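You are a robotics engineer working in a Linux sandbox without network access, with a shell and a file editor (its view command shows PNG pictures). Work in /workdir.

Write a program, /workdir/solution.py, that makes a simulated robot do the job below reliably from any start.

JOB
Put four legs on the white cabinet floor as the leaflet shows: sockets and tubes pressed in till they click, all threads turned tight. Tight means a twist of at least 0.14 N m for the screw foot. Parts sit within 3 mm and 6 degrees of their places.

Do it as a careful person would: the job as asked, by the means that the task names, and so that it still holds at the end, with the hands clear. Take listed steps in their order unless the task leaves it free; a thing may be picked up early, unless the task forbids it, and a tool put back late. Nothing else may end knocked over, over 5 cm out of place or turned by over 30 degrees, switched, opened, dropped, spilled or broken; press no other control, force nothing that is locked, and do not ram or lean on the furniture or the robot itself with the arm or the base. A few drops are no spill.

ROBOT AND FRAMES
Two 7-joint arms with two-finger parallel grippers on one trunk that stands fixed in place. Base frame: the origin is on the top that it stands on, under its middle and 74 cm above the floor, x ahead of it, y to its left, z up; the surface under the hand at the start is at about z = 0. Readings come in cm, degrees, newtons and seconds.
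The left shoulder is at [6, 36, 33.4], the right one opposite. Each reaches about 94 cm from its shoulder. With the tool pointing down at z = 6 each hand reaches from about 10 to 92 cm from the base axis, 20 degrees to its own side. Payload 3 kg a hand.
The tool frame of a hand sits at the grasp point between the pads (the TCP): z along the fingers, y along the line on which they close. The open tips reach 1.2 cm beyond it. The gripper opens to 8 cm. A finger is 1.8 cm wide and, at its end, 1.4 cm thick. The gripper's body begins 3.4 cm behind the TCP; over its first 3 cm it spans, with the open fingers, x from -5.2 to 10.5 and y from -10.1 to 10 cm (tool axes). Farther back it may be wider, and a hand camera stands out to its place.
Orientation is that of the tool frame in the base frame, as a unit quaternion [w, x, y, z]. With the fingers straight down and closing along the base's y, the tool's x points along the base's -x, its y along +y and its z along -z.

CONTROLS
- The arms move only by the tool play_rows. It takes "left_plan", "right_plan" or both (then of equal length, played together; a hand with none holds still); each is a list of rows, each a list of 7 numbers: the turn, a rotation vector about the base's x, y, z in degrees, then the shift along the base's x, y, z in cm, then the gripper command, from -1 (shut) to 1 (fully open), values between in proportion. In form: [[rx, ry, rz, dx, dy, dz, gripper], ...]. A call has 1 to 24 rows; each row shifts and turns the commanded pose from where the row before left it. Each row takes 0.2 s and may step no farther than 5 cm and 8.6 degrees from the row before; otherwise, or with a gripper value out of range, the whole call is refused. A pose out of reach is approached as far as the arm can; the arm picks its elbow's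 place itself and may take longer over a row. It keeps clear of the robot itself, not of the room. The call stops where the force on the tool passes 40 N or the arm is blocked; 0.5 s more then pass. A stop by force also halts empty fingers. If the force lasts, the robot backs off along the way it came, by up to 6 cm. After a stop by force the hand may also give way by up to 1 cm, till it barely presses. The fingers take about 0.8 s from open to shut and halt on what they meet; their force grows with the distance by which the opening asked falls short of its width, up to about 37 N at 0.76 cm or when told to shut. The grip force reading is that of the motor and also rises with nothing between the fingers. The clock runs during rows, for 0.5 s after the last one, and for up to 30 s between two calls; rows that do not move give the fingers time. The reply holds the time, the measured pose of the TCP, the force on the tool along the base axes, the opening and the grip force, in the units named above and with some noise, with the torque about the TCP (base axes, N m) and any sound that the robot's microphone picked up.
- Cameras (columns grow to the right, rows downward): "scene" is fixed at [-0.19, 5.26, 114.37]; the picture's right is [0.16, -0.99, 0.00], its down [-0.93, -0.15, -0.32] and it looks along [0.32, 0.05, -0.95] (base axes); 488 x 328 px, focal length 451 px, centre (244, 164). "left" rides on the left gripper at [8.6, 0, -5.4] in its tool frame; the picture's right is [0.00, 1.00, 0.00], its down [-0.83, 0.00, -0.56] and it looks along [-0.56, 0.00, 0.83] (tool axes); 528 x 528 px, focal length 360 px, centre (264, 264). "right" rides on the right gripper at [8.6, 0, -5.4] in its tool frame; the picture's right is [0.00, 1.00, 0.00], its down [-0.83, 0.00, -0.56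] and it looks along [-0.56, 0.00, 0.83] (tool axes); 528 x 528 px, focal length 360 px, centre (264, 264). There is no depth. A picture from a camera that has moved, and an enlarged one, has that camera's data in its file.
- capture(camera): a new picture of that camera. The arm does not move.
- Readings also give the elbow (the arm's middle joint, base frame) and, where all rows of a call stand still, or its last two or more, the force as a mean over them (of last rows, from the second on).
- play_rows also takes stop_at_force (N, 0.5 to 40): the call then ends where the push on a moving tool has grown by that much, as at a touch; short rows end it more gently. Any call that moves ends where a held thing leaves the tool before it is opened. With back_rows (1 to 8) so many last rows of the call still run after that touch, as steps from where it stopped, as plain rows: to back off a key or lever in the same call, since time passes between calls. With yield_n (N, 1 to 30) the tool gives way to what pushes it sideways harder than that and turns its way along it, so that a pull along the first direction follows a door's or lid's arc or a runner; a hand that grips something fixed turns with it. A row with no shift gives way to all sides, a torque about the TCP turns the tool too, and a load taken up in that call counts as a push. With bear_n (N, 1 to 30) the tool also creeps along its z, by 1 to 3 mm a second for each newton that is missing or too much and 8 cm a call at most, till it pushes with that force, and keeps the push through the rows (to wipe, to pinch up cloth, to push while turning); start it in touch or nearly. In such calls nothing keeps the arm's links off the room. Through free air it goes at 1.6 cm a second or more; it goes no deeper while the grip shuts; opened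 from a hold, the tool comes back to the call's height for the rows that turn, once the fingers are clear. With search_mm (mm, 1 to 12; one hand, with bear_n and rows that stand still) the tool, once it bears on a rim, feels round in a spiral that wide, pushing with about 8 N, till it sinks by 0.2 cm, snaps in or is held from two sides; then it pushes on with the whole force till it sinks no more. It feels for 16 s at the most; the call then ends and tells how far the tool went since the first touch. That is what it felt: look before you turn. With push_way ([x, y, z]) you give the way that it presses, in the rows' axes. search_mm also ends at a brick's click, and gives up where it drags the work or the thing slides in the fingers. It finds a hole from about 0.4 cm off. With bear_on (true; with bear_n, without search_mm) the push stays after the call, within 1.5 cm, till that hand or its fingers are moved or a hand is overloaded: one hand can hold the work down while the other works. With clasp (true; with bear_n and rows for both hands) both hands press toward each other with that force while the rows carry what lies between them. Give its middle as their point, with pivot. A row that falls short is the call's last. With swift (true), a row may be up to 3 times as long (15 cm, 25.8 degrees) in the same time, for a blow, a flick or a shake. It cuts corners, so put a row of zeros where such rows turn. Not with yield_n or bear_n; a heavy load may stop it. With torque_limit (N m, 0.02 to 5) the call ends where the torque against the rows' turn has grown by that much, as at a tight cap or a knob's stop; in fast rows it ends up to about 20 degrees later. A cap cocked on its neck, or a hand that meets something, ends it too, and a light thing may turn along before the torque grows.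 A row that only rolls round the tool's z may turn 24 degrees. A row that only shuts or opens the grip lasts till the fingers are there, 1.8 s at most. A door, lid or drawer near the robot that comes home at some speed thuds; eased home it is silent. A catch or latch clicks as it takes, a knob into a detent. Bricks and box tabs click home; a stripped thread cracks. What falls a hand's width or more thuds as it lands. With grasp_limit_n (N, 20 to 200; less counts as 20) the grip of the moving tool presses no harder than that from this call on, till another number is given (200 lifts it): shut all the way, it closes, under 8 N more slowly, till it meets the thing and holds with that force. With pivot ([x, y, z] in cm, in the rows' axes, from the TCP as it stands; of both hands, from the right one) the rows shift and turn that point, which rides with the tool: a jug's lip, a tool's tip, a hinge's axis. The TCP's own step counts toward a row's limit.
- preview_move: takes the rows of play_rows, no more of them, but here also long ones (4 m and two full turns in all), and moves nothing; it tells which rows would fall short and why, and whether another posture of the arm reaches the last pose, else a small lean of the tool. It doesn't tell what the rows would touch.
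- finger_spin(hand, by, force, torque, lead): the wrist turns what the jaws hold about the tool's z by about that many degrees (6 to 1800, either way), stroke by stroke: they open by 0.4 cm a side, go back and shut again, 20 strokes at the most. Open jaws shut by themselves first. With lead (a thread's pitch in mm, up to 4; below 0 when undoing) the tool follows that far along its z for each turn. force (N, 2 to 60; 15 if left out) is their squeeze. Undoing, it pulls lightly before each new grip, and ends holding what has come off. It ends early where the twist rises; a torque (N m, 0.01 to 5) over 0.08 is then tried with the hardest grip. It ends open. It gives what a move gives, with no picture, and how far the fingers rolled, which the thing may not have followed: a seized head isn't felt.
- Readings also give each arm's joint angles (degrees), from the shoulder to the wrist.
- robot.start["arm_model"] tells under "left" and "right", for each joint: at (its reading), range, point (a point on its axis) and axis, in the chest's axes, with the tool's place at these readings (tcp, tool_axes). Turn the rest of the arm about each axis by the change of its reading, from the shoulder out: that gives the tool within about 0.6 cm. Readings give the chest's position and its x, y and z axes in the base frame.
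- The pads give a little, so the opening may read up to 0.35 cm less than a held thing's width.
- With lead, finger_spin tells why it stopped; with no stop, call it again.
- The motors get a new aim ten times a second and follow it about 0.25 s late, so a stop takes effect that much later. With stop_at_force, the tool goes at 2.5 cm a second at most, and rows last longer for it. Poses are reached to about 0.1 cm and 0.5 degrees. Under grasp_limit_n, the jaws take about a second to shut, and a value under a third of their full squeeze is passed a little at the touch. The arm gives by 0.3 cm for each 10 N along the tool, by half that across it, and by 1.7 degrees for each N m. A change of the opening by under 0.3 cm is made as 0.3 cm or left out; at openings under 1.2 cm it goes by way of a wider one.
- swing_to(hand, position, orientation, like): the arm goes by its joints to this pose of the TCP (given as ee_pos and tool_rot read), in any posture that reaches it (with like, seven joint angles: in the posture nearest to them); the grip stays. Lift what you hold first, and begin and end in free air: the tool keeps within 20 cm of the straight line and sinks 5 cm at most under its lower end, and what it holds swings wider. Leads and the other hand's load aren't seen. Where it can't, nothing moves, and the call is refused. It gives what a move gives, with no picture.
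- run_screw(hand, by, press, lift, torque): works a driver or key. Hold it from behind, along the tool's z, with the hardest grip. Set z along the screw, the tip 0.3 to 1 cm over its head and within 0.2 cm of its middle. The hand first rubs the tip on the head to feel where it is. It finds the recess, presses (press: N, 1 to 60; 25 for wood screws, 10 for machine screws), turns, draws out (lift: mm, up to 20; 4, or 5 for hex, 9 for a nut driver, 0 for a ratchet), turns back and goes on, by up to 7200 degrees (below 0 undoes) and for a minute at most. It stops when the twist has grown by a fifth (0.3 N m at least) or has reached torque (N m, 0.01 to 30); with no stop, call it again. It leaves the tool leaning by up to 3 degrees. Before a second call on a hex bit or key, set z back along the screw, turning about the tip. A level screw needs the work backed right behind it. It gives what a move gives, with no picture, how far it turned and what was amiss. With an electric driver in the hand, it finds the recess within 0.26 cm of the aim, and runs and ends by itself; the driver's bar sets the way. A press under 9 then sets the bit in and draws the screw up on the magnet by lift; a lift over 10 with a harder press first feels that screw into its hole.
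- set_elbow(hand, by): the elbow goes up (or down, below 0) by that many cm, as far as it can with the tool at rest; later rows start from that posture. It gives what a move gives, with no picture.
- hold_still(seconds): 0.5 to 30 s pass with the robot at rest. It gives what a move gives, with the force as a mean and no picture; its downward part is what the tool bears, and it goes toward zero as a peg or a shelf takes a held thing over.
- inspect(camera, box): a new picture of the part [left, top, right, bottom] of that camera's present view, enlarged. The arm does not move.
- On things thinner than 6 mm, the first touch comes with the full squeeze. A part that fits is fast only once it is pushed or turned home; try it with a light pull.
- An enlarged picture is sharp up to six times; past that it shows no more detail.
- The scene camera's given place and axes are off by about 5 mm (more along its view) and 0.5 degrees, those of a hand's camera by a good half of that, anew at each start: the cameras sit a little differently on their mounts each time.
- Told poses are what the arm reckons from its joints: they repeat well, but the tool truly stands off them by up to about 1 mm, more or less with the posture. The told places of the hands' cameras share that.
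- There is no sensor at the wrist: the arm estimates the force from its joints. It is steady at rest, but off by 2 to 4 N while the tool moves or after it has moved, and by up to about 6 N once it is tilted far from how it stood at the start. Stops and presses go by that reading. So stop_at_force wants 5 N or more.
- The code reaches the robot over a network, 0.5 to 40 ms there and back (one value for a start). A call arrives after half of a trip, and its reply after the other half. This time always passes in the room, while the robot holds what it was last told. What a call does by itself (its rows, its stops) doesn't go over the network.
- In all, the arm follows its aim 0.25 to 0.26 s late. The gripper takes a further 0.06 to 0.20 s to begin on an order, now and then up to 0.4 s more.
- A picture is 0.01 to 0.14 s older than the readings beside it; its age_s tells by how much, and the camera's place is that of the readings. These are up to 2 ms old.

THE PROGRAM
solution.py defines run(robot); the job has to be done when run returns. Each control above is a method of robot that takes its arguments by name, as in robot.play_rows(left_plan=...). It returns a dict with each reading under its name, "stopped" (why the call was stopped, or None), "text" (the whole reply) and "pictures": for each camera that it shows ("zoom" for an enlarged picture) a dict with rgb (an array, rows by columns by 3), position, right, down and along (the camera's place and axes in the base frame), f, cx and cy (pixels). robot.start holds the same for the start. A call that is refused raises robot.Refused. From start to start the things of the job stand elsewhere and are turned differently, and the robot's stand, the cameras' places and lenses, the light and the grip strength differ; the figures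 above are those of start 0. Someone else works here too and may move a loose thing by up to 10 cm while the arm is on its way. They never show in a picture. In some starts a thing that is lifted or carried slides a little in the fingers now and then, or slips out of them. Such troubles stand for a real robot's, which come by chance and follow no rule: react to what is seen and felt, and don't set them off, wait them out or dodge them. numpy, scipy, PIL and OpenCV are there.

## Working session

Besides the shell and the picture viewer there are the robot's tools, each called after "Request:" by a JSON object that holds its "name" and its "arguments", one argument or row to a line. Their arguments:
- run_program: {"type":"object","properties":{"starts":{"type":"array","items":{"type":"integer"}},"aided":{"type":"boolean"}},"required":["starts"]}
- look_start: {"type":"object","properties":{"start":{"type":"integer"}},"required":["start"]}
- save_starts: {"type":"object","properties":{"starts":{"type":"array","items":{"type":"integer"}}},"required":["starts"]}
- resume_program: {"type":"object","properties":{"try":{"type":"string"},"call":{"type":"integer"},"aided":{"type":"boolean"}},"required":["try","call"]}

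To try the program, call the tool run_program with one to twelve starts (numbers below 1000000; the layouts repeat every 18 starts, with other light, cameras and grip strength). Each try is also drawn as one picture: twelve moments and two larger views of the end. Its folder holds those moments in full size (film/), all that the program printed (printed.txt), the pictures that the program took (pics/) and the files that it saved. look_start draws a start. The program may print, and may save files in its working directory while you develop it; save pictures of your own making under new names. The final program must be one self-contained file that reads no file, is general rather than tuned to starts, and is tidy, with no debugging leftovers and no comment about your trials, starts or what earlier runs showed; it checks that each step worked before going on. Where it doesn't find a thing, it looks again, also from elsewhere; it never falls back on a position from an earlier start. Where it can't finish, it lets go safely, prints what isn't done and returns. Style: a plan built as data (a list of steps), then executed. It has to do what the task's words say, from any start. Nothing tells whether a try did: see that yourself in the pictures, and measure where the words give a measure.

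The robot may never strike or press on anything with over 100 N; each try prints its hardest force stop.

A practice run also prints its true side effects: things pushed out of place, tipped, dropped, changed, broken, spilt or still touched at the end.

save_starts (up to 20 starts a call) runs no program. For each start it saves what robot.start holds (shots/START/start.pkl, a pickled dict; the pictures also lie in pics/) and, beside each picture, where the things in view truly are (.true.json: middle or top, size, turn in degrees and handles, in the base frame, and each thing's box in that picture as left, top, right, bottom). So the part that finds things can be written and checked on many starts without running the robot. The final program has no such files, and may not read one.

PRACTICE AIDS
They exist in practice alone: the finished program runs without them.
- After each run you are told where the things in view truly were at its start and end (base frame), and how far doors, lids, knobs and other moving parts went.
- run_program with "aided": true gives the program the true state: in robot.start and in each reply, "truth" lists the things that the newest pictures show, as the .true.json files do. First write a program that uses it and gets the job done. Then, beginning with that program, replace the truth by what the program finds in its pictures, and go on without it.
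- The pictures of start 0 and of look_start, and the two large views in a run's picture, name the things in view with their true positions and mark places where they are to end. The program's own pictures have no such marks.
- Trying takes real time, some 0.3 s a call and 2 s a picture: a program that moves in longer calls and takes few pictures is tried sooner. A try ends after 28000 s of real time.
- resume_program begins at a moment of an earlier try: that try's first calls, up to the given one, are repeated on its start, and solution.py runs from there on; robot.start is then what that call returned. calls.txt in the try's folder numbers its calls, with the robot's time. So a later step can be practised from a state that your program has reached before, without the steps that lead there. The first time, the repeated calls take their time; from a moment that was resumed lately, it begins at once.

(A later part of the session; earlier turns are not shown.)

Request:
{"name": "run_program", "arguments": {
  "starts": [158,170,181,182,184,186,189,190,191,192,193,195],
  "aided": true
}}

```text
start 158: the program ran to its end; ended at 1638 s after 830 calls; force stops 0; side effects: none; picture: runs/040_start158/film.png
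truly, at the start (base frame, cm): leg socket middle [28.0, 36.5, 3.8], turned -90.0 degrees; leg socket middle [40.5, 55.5, 2.8], turned 54.0 degrees; leg socket middle [35.0, -32.1, 2.8], turned -25.0 degrees; leg socket middle [19.5, -23.4, 3.6], turned -7.0 degrees; leg tube middle [38.0, 36.5, 5.6], turned -90.0 degrees; leg tube middle [27.9, 68.6, 1.7], turned 71.0 degrees; leg tube middle [38.0, -12.5, 5.6], turned -90.0 degrees; leg tube middle [51.2, -27.8, 3.2], turned -54.0 degrees; screw foot middle [46.7, 36.5, 3.8], turned -90.0 degrees; screw foot middle [50.6, 51.4, 3.8], turned -4.0 degrees; screw foot middle [47.6, -15.6, 3.8], turned 58.0 degrees; screw foot middle [43.8, -33.6, 1.9], turned -179.0 degrees; leg leaflet middle [65.4, 12.9, 13.3], turned -93.0 degrees; cabinet floor middle [33.7, 12.0, 2.4], turned -90.0 degrees; leg kit board middle [35.5, 12.0, 1.8], turned -90.0 degrees
truly, at the end (base frame, cm): leg socket middle [26.2, 23.5, 4.3], turned -90.0 degrees; leg socket middle [41.2, 0.5, 4.3], turned -90.0 degrees; leg socket middle [26.2, 0.5, 4.3], turned -90.0 degrees; leg socket middle [41.2, 23.5, 4.3], turned -90.0 degrees; leg tube middle [41.2, 23.5, 8.3], turned -90.0 degrees; leg tube middle [26.2, 23.5, 8.3], turned -74.0 degrees; screw foot middle [26.2, 0.5, 11.7], turned -104.0 degrees; screw foot middle [41.2, 0.5, 11.7], turned -34.0 degrees; screw foot middle [41.2, 23.5, 11.7], turned 88.0 degrees; screw foot middle [26.2, 23.5, 11.7], turned -26.0 degrees
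Setback in "press in the far left socket": the socket slipped out of the fingers.
Setback in "press in the far left tube": the tube slipped out of the fingers.
Setback in "screw in the near left foot": the foot slipped out of the fingers.
All four legs are fitted and tight.

start 170: the program ran to its end; ended at 1598 s after 815 calls; force stops 1, the hardest at 41 N; side effects: none; picture: runs/040_start170/film.png
truly, at the start (base frame, cm): leg socket middle [28.0, 26.5, 3.8], turned -90.0 degrees; leg socket middle [36.0, 47.2, 2.0], turned 95.0 degrees; leg socket middle [18.6, -23.0, 2.8], turned 66.0 degrees; leg socket middle [27.4, -40.0, 2.9], turned -179.0 degrees; leg tube middle [40.6, 30.9, 3.2], turned -81.0 degrees; leg tube middle [46.4, 44.6, 3.2], turned 105.0 degrees; leg tube middle [41.7, -18.9, 3.2], turned -166.0 degrees; leg tube middle [42.9, -37.7, 3.2], turned 9.0 degrees; screw foot middle [47.2, 29.8, 3.8], turned -19.0 degrees; screw foot middle [46.7, 37.0, 3.8], turned -90.0 degrees; screw foot middle [49.9, -29.6, 3.8], turned 95.0 degrees; screw foot middle [51.6, -39.8, 3.8], turned 57.0 degrees; leg leaflet middle [63.2, 4.9, 13.3], turned -90.0 degrees; cabinet floor middle [33.7, 2.0, 2.4], turned -90.0 degrees; leg kit board middle [35.5, 2.0, 1.8], turned -90.0 degrees
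truly, at the end (base frame, cm): leg socket middle [41.2, -9.5, 4.3], turned -90.0 degrees; leg socket middle [41.2, 13.5, 4.3], turned 90.0 degrees; leg socket middle [26.2, 13.5, 4.3], turned -90.0 degrees; leg socket middle [26.2, -9.5, 4.3], turned 90.0 degrees; leg tube middle [26.2, 13.5, 8.3], turned -30.0 degrees; leg tube middle [41.2, 13.5, 8.3], turned 75.0 degrees; leg tube middle [26.2, -9.5, 8.3], turned 134.0 degrees; leg tube middle [41.2, -9.5, 8.3], turned -91.0 degrees; screw foot middle [26.2, 13.5, 11.7], turned -45.0 degrees; screw foot middle [26.2, -9.5, 11.7], turned 150.0 degrees; screw foot middle [41.2, 13.5, 11.7], turned 127.0 degrees; screw foot middle [41.2, -9.5, 11.7], turned 60.0 degrees
Setback in "screw in the near right foot": the foot slipped out of the fingers.
Setback in "check the legs": the tube of the far right leg was not seen to sit right.
Setback in "check the legs": the tube of the far right leg was not seen to sit right.
Setback in "check the legs": the socket of the far right leg was not seen to sit right.
All four legs are fitted and tight.

start 181: the program ran to its end; ended at 1524 s after 715 calls; force stops 0; side effects: none; picture: runs/040_start181/film.png
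truly, at the start (base frame, cm): leg socket middle [28.0, 36.5, 3.8], turned -90.0 degrees; leg socket middle [28.0, 47.0, 3.8], turned -90.0 degrees; leg socket middle [31.2, -18.3, 3.5], turned -115.0 degrees; leg socket middle [19.6, -22.7, 2.8], turned 114.0 degrees; leg tube middle [38.0, 36.5, 5.6], turned -90.0 degrees; leg tube middle [46.8, 53.1, 3.2], turned 73.0 degrees; leg tube middle [39.3, -17.3, 3.2], turned 75.0 degrees; leg tube middle [39.9, -27.0, 3.2], turned 86.0 degrees; screw foot middle [49.9, 37.1, 3.8], turned 11.0 degrees; screw foot middle [50.8, 45.8, 3.8], turned 81.0 degrees; screw foot middle [46.1, -9.3, 3.8], turned -10.0 degrees; screw foot middle [61.5, -25.4, 2.3], turned -67.0 degrees; leg leaflet middle [65.3, 18.6, 13.3], turned -88.0 degrees; cabinet floor middle [33.7, 12.0, 2.4], turned -90.0 degrees; leg kit board middle [35.5, 12.0, 1.8], turned -90.0 degrees
truly, at the end (base frame, cm): leg socket middle [26.2, 23.5, 4.3], turned -90.0 degrees; leg socket middle [26.2, 0.5, 4.3], turned -90.0 degrees; leg socket middle [41.2, 0.5, 4.3], turned -90.0 degrees; leg socket middle [41.2, 23.5, 4.3], turned 90.0 degrees; leg tube middle [41.2, 0.5, 8.3], turned -165.0 degrees; leg tube middle [26.2, 23.5, 8.3], turned -79.0 degrees; leg tube middle [26.2, 0.5, 8.3], turned -90.0 degrees; leg tube middle [41.2, 23.5, 8.3], turned -168.0 degrees; screw foot middle [26.2, 23.5, 11.7], turned -136.0 degrees; screw foot middle [41.2, 23.5, 11.7], turned 96.0 degrees; screw foot middle [41.2, 0.5, 11.7], turned 20.0 degrees; screw foot middle [26.2, 0.5, 11.7], turned -64.0 degrees
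Setback in "screw in the near right foot": a foot no longer lies where it was seen.
All four legs are fitted and tight.

start 182: the program ran to its end; ended at 1540 s after 730 calls; force stops 0; side effects: none; picture: runs/040_start182/film.png
truly, at the start (base frame, cm): leg socket middle [23.0, 26.5, 3.8], turned -90.0 degrees; leg socket middle [25.6, 44.5, 3.6], turned -88.0 degrees; leg socket middle [24.9, -44.0, 2.0], turned -74.0 degrees; leg socket middle [26.3, -30.7, 3.8], turned 33.0 degrees; leg tube middle [34.9, 30.7, 3.2], turned -144.0 degrees; leg tube middle [16.7, 49.4, 1.7], turned 49.0 degrees; leg tube middle [2.1, -22.6, 1.7], turned -162.0 degrees; leg tube middle [37.8, -30.7, 3.2], turned 157.0 degrees; screw foot middle [41.7, 26.5, 3.8], turned -90.0 degrees; screw foot middle [46.0, 34.0, 3.8], turned -25.0 degrees; screw foot middle [41.7, -22.5, 3.8], turned -90.0 degrees; screw foot middle [49.4, -40.1, 1.9], turned 55.0 degrees; leg leaflet middle [60.7, 0.2, 13.3], turned -92.0 degrees
truly, at the end (base frame, cm): leg socket middle [36.2, 13.5, 4.3], turned -90.0 degrees; leg socket middle [21.2, 13.5, 4.3], turned -90.0 degrees; leg socket middle [21.2, -9.5, 4.3], turned -90.0 degrees; leg socket middle [36.2, -9.5, 4.3], turned 90.0 degrees; leg tube middle [36.2, -9.5, 8.3], turned 111.0 degrees; leg tube middle [21.2, 13.5, 8.3], turned 135.0 degrees; leg tube middle [21.2, -9.5, 8.3], turned -116.0 degrees; leg tube middle [36.2, 13.5, 8.3], turned -117.0 degrees; screw foot middle [36.2, 13.5, 11.7], turned -105.0 degrees; screw foot middle [21.2, 13.5, 11.7], turned -98.0 degrees; screw foot middle [36.2, -9.5, 11.7], turned -90.0 degrees; screw foot middle [21.2, -9.5, 11.7], turned -101.0 degrees
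All four legs are fitted and tight.

start 184: the program ran to its end; ended at 1619 s after 785 calls; force stops 0; side effects: none; picture: runs/040_start184/film.png
truly, at the start (base frame, cm): leg socket middle [28.0, 36.5, 3.8], turned -90.0 degrees; leg socket middle [29.6, 55.9, 2.8], turned -114.0 degrees; leg socket middle [17.6, -14.0, 2.8], turned 144.0 degrees; leg socket middle [23.6, -29.2, 3.5], turned 103.0 degrees; leg tube middle [49.1, 40.2, 3.2], turned -124.0 degrees; leg tube middle [38.9, 53.1, 3.2], turned -117.0 degrees; leg tube middle [33.9, -10.2, 5.6], turned 151.0 degrees; leg tube middle [38.0, -23.0, 5.6], turned -90.0 degrees; screw foot middle [46.1, 33.2, 3.8], turned -98.0 degrees; screw foot middle [49.4, 53.6, 3.8], turned -40.0 degrees; screw foot middle [41.6, -16.2, 3.8], turned 140.0 degrees; screw foot middle [49.7, -20.6, 3.8], turned 88.0 degrees; leg leaflet middle [65.7, 10.2, 13.3], turned -89.0 degrees; cabinet floor middle [33.7, 12.0, 2.4], turned -90.0 degrees; leg kit board middle [35.5, 12.0, 1.8], turned -90.0 degrees
truly, at the end (base frame, cm): leg socket middle [26.2, 23.5, 4.3], turned -90.0 degrees; leg socket middle [41.2, 0.5, 4.3], turned 90.0 degrees; leg socket middle [41.2, 23.5, 4.3], turned 90.0 degrees; leg socket middle [26.2, 0.5, 4.3], turned 90.0 degrees; leg tube middle [26.2, 0.5, 8.3], turned -113.0 degrees; leg tube middle [26.2, 23.5, 8.3], turned -30.0 degrees; leg tube middle [41.2, 0.5, 8.3], turned 166.0 degrees; leg tube middle [41.2, 23.5, 8.3], turned 90.0 degrees; screw foot middle [26.2, 23.5, 11.7], turned -124.0 degrees; screw foot middle [26.2, 0.5, 11.7], turned 114.0 degrees; screw foot middle [41.2, 23.5, 11.7], turned 141.0 degrees; screw foot middle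 [41.2, 0.5, 11.7], turned 120.0 degrees
Setback in "screw in the near right foot": a foot no longer lies where it was seen.
All four legs are fitted and tight.

start 186: the program ran to its end; ended at 1486 s after 713 calls; force stops 1, the hardest at 42 N; side effects: none; picture: runs/040_start186/film.png
truly, at the start (base frame, cm): leg socket middle [28.0, 31.5, 3.8], turned -90.0 degrees; leg socket middle [28.0, 42.0, 3.8], turned -90.0 degrees; leg socket middle [27.4, -37.1, 2.8], turned 36.0 degrees; leg socket middle [27.6, -23.3, 3.5], turned 115.0 degrees; leg tube middle [38.0, 31.5, 5.6], turned -90.0 degrees; leg tube middle [25.2, 48.8, 3.2], turned 95.0 degrees; leg tube middle [38.0, -17.5, 5.6], turned -90.0 degrees; leg tube middle [43.8, -34.0, 3.2], turned -116.0 degrees; screw foot middle [46.7, 31.5, 3.8], turned -90.0 degrees; screw foot middle [40.1, 58.4, 2.3], turned -56.0 degrees; screw foot middle [43.7, -20.1, 3.8], turned 0.0 degrees; screw foot middle [50.8, -28.7, 3.8], turned 113.0 degrees; leg leaflet middle [65.5, 2.1, 13.3], turned -89.0 degrees; cabinet floor middle [33.7, 7.0, 2.4], turned -90.0 degrees; leg kit board middle [35.5, 7.0, 1.8], turned -90.0 degrees
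truly, at the end (base frame, cm): leg socket middle [41.2, -4.5, 4.3], turned -90.0 degrees; leg socket middle [26.3, 18.5, 4.3], turned -90.0 degrees; leg socket middle [26.2, -4.5, 4.3], turned -90.0 degrees; leg socket middle [41.3, 18.5, 4.3], turned -90.0 degrees; leg tube middle [41.3, 18.5, 8.3], turned -105.0 degrees; leg tube middle [26.2, -4.5, 8.3], turned -86.0 degrees; leg tube middle [41.2, -4.5, 8.3], turned -90.0 degrees; leg tube middle [26.3, 18.5, 8.3], turned -179.0 degrees; screw foot middle [26.3, 18.5, 11.7], turned -121.0 degrees; screw foot middle [26.2, -4.5, 11.7], turned -18.0 degrees; screw foot middle [41.3, 18.5, 11.7], turned 33.0 degrees; screw foot middle [41.2, -4.5, 11.7], turned 173.0 degrees
All four legs are fitted and tight.

start 189: the program ran to its end; ended at 1623 s after 800 calls; force stops 1, the hardest at 42 N; side effects: none; picture: runs/040_start189/film.png
truly, at the start (base frame, cm): leg socket middle [28.0, 26.5, 3.8], turned -90.0 degrees; leg socket middle [28.0, 37.0, 3.8], turned -90.0 degrees; leg socket middle [26.2, -43.0, 2.0], turned -95.0 degrees; leg socket middle [20.3, -27.0, 2.9], turned 75.0 degrees; leg tube middle [42.3, 33.3, 3.2], turned -13.0 degrees; leg tube middle [34.6, 43.9, 3.2], turned -57.0 degrees; leg tube middle [42.7, -26.5, 3.2], turned -7.0 degrees; leg tube middle [52.7, -47.2, 1.7], turned 147.0 degrees; screw foot middle [46.7, 26.5, 3.8], turned -90.0 degrees; screw foot middle [51.1, 37.0, 3.8], turned 22.0 degrees; screw foot middle [46.7, -22.5, 3.8], turned -90.0 degrees; screw foot middle [54.0, -52.6, 2.3], turned 173.0 degrees; leg leaflet middle [63.3, 6.8, 13.3], turned -90.0 degrees; cabinet floor middle [33.7, 2.0, 2.4], turned -90.0 degrees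; leg kit board middle [35.5, 2.0, 1.8], turned -90.0 degrees
truly, at the end (base frame, cm): leg socket middle [41.2, -9.5, 4.3], turned -90.0 degrees; leg socket middle [41.2, 13.5, 4.3], turned -90.0 degrees; leg socket middle [26.2, 13.5, 4.3], turned -90.0 degrees; leg socket middle [26.2, -9.5, 4.3], turned 90.0 degrees; leg tube middle [26.2, -9.5, 8.3], turned -75.0 degrees; leg tube middle [41.2, -9.5, 8.3], turned -122.0 degrees; leg tube middle [26.2, 13.5, 8.3], turned -120.0 degrees; leg tube middle [41.2, 13.5, 8.3], turned -71.0 degrees; screw foot middle [26.2, 13.5, 11.7], turned -89.0 degrees; screw foot middle [41.2, -9.5, 11.7], turned -54.0 degrees; screw foot middle [41.2, 13.5, 11.7], turned -1.0 degrees; screw foot middle [26.2, -9.5, 11.7], turned 126.0 degrees
Setback in "screw in the near right foot": a foot no longer lies where it was seen.
Setback in "check the legs": the tube of the far left leg was not seen to sit right.
All four legs are fitted and tight.

start 190: the program ran to its end; ended at 1669 s after 843 calls; force stops 0; side effects: none; picture: runs/040_start190/film.png
truly, at the start (base frame, cm): leg socket middle [28.0, 26.5, 3.8], turned -90.0 degrees; leg socket middle [28.0, 37.0, 3.8], turned -90.0 degrees; leg socket middle [26.2, -43.1, 2.0], turned 89.0 degrees; leg socket middle [19.0, -33.1, 2.8], turned -130.0 degrees; leg tube middle [38.0, 26.5, 5.6], turned -90.0 degrees; leg tube middle [26.5, 44.3, 3.2], turned 127.0 degrees; leg tube middle [44.4, -27.1, 3.2], turned -122.0 degrees; leg tube middle [48.5, -40.3, 3.2], turned 80.0 degrees; screw foot middle [46.8, 31.8, 3.8], turned 126.0 degrees; screw foot middle [46.9, 40.9, 3.8], turned -148.0 degrees; screw foot middle [46.4, -19.2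, 3.8], turned -1.0 degrees; screw foot middle [39.5, -39.5, 3.8], turned 165.0 degrees; leg leaflet middle [63.7, -0.4, 13.3], turned -90.0 degrees; cabinet floor middle [33.7, 2.0, 2.4], turned -90.0 degrees; leg kit board middle [35.5, 2.0, 1.8], turned -90.0 degrees
truly, at the end (base frame, cm): leg socket middle [41.2, -9.5, 4.3], turned -90.0 degrees; leg socket middle [41.2, 13.5, 4.3], turned -90.0 degrees; leg socket middle [26.2, 13.5, 4.3], turned 90.0 degrees; leg socket middle [26.2, -9.5, 4.3], turned 90.0 degrees; leg tube middle [41.2, -9.5, 8.3], turned -120.0 degrees; leg tube middle [26.2, 13.5, 8.3], turned -60.0 degrees; leg tube middle [26.2, -9.5, 8.3], turned 45.0 degrees; leg tube middle [41.2, 13.5, 8.3], turned -75.0 degrees; screw foot middle [26.2, 13.5, 11.7], turned 129.0 degrees; screw foot middle [41.2, 13.5, 11.7], turned -177.0 degrees; screw foot middle [41.2, -9.5, 11.7], turned 17.0 degrees; screw foot middle [26.2, -9.5, 11.7], turned -105.0 degrees
Setback in "press in the near right socket": the socket slipped out of the fingers.
Setback in "press in the near right socket": the socket slipped out of the fingers.
Setback in "press in the near right socket": the socket cannot be put down as it is held.
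All four legs are fitted and tight.

start 191: the program ran to its end; ended at 1697 s after 834 calls; force stops 1, the hardest at 42 N; side effects: none; picture: runs/040_start191/film.png
truly, at the start (base frame, cm): leg socket middle [28.0, 26.5, 3.8], turned -90.0 degrees; leg socket middle [28.0, 37.0, 3.8], turned -90.0 degrees; leg socket middle [36.0, -41.7, 2.8], turned 42.0 degrees; leg socket middle [24.3, -35.5, 3.8], turned -143.0 degrees; leg tube middle [38.0, 26.5, 5.6], turned -90.0 degrees; leg tube middle [27.2, 45.3, 3.2], turned -170.0 degrees; leg tube middle [19.6, -20.2, 3.2], turned 116.0 degrees; leg tube middle [50.3, -48.2, 1.7], turned 107.0 degrees; screw foot middle [47.8, 32.9, 3.8], turned -146.0 degrees; screw foot middle [47.3, 54.7, 2.3], turned 173.0 degrees; screw foot middle [49.9, -26.9, 3.8], turned 22.0 degrees; screw foot middle [42.1, -30.8, 3.8], turned 93.0 degrees; leg leaflet middle [65.1, 2.4, 13.3], turned -89.0 degrees; cabinet floor middle [33.7, 2.0, 2.4], turned -90.0 degrees; leg kit board middle [35.5, 2.0, 1.8], turned -90.0 degrees
truly, at the end (base frame, cm): leg socket middle [41.2, -9.5, 4.3], turned -90.0 degrees; leg socket middle [26.2, 13.5, 4.3], turned -90.0 degrees; leg socket middle [41.2, 13.5, 4.3], turned 90.0 degrees; leg socket middle [26.2, -9.5, 4.3], turned 90.0 degrees; leg tube middle [41.2, -9.5, 8.3], turned -120.0 degrees; leg tube middle [26.2, 13.5, 8.3], turned -51.0 degrees; leg tube middle [26.2, -9.5, 8.3], turned 105.0 degrees; leg tube middle [41.2, 13.5, 8.3], turned 98.0 degrees; screw foot middle [41.2, 13.5, 11.7], turned -137.0 degrees; screw foot middle [26.2, -9.5, 11.7], turned 131.0 degrees; screw foot middle [41.2, -9.5, 11.7], turned 51.0 degrees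; screw foot middle [26.2, 13.5, 11.7], turned 129.0 degrees
Setback in "press in the near right tube": a tube no longer lies where it was seen.
All four legs are fitted and tight.

start 192: the program ran to its end; ended at 1485 s after 708 calls; force stops 0; side effects: none; picture: runs/040_start192/film.png
truly, at the start (base frame, cm): leg socket middle [28.0, 36.5, 3.8], turned -90.0 degrees; leg socket middle [28.0, 47.0, 3.8], turned -90.0 degrees; leg socket middle [28.0, -12.5, 3.8], turned -90.0 degrees; leg tube middle [38.6, 40.6, 3.2], turned -89.0 degrees; leg tube middle [38.0, 53.9, 3.2], turned -95.0 degrees; leg tube middle [40.0, -8.6, 3.2], turned -94.0 degrees; leg tube middle [40.9, -29.4, 3.2], turned 75.0 degrees; screw foot middle [46.1, 39.6, 3.8], turned 151.0 degrees; screw foot middle [46.6, 54.1, 3.8], turned 179.0 degrees; screw foot middle [46.7, -17.9, 3.8], turned 111.0 degrees; screw foot middle [47.5, -29.3, 3.8], turned 120.0 degrees; leg leaflet middle [65.3, 13.7, 13.3], turned -91.0 degrees; cabinet floor middle [33.7, 12.0, 2.4], turned -90.0 degrees; leg kit board middle [35.5, 12.0, 1.8], turned -90.0 degrees
truly, at the end (base frame, cm): leg socket middle [41.2, 23.5, 4.3], turned -90.0 degrees; leg socket middle [26.2, 23.5, 4.3], turned -90.0 degrees; leg socket middle [41.2, 0.5, 4.3], turned -90.0 degrees; leg socket middle [26.2, 0.5, 4.3], turned -90.0 degrees; leg tube middle [26.2, 23.5, 8.3], turned -151.0 degrees; leg tube middle [41.2, 23.5, 8.3], turned 47.0 degrees; leg tube middle [26.2, 0.5, 8.3], turned 36.0 degrees; leg tube middle [41.2, 0.5, 8.3], turned -76.0 degrees; screw foot middle [26.2, 0.5, 11.7], turned 107.0 degrees; screw foot middle [41.2, 23.5, 11.7], turned 179.0 degrees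; screw foot middle [41.2, 0.5, 11.7], turned 126.0 degrees; screw foot middle [26.2, 23.5, 11.7], turned 151.0 degrees
All four legs are fitted and tight.

start 193: the program ran to its end; ended at 1486 s after 700 calls; force stops 2, the hardest at 45 N; side effects: none; picture: runs/040_start193/film.png
truly, at the start (base frame, cm): leg socket middle [28.0, 26.5, 3.8], turned -90.0 degrees; leg socket middle [28.0, 37.0, 3.8], turned -90.0 degrees; leg socket middle [20.7, -35.2, 3.5], turned -174.0 degrees; leg socket middle [36.4, -40.0, 2.8], turned -172.0 degrees; leg tube middle [42.3, 24.0, 3.2], turned -171.0 degrees; leg tube middle [46.5, 47.9, 2.4], turned -164.0 degrees; leg tube middle [38.0, -22.5, 5.6], turned -90.0 degrees; leg tube middle [38.0, -33.0, 5.6], turned -90.0 degrees; screw foot middle [39.5, 33.6, 3.8], turned -53.0 degrees; screw foot middle [30.7, 56.2, 2.3], turned 44.0 degrees; screw foot middle [46.7, -22.5, 3.8], turned -90.0 degrees; screw foot middle [49.8, -34.3, 3.8], turned 42.0 degrees; leg leaflet middle [64.7, -5.4, 13.3], turned -87.0 degrees; cabinet floor middle [33.7, 2.0, 2.4], turned -90.0 degrees; leg kit board middle [35.5, 2.0, 1.8], turned -90.0 degrees
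truly, at the end (base frame, cm): leg socket middle [41.2, -9.5, 4.3], turned -90.0 degrees; leg socket middle [41.2, 13.5, 4.3], turned -90.0 degrees; leg socket middle [26.2, -9.5, 4.3], turned 90.0 degrees; leg socket middle [26.2, 13.5, 4.3], turned -90.0 degrees; leg tube middle [26.2, -9.5, 8.3], turned -35.0 degrees; leg tube middle [26.2, 13.5, 8.3], turned 153.0 degrees; leg tube middle [41.2, -9.5, 8.3], turned -75.0 degrees; leg tube middle [41.2, 13.5, 8.3], turned -45.0 degrees; screw foot middle [26.2, 13.5, 11.7], turned -83.0 degrees; screw foot middle [26.2, -9.5, 11.7], turned -46.0 degrees; screw foot middle [41.2, -9.5, 11.7], turned -89.0 degrees; screw foot middle [41.2, 13.5, 11.7], turned 45.0 degrees
All four legs are fitted and tight.

start 195: the program ran to its end; ended at 1568 s after 762 calls; force stops 1, the hardest at 42 N; side effects: none; picture: runs/040_start195/film.png
truly, at the start (base frame, cm): leg socket middle [28.0, 36.5, 3.8], turned -90.0 degrees; leg socket middle [30.0, 55.2, 2.8], turned 166.0 degrees; leg socket middle [23.8, -13.0, 3.8], turned -2.0 degrees; leg socket middle [21.2, -24.5, 3.5], turned -6.0 degrees; leg tube middle [43.8, 42.2, 3.2], turned 119.0 degrees; leg tube middle [34.0, 69.3, 1.7], turned 121.0 degrees; leg tube middle [39.8, -18.1, 3.2], turned 58.0 degrees; leg tube middle [48.5, -28.3, 3.2], turned 137.0 degrees; screw foot middle [46.7, 36.5, 3.8], turned -90.0 degrees; screw foot middle [49.4, 54.3, 3.8], turned 173.0 degrees; screw foot middle [47.2, -17.6, 3.8], turned -41.0 degrees; screw foot middle [39.3, -28.7, 3.8], turned 90.0 degrees; leg leaflet middle [65.5, 14.3, 13.3], turned -88.0 degrees; cabinet floor middle [33.7, 12.0, 2.4], turned -90.0 degrees;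 leg kit board middle [35.5, 12.0, 1.8], turned -90.0 degrees
truly, at the end (base frame, cm): leg socket middle [26.2, 23.5, 4.3], turned -90.0 degrees; leg socket middle [41.2, 23.5, 4.3], turned 90.0 degrees; leg socket middle [41.2, 0.5, 4.3], turned 90.0 degrees; leg socket middle [26.2, 0.5, 4.3], turned -90.0 degrees; leg tube middle [41.2, 23.5, 8.3], turned -117.0 degrees; leg tube middle [26.2, 23.5, 8.3], turned -70.0 degrees; leg tube middle [41.2, 0.5, 8.3], turned 125.0 degrees; screw foot middle [41.2, 23.5, 11.7], turned -148.0 degrees; screw foot middle [26.2, 0.5, 11.7], turned 99.0 degrees; screw foot middle [41.2, 0.5, 11.7], turned 5.0 degrees; screw foot middle [26.2, 23.5, 11.7], turned 108.0 degrees
Setback in "check the legs": the tube of the far left leg was not seen to sit right.
All four legs are fitted and tight.
```

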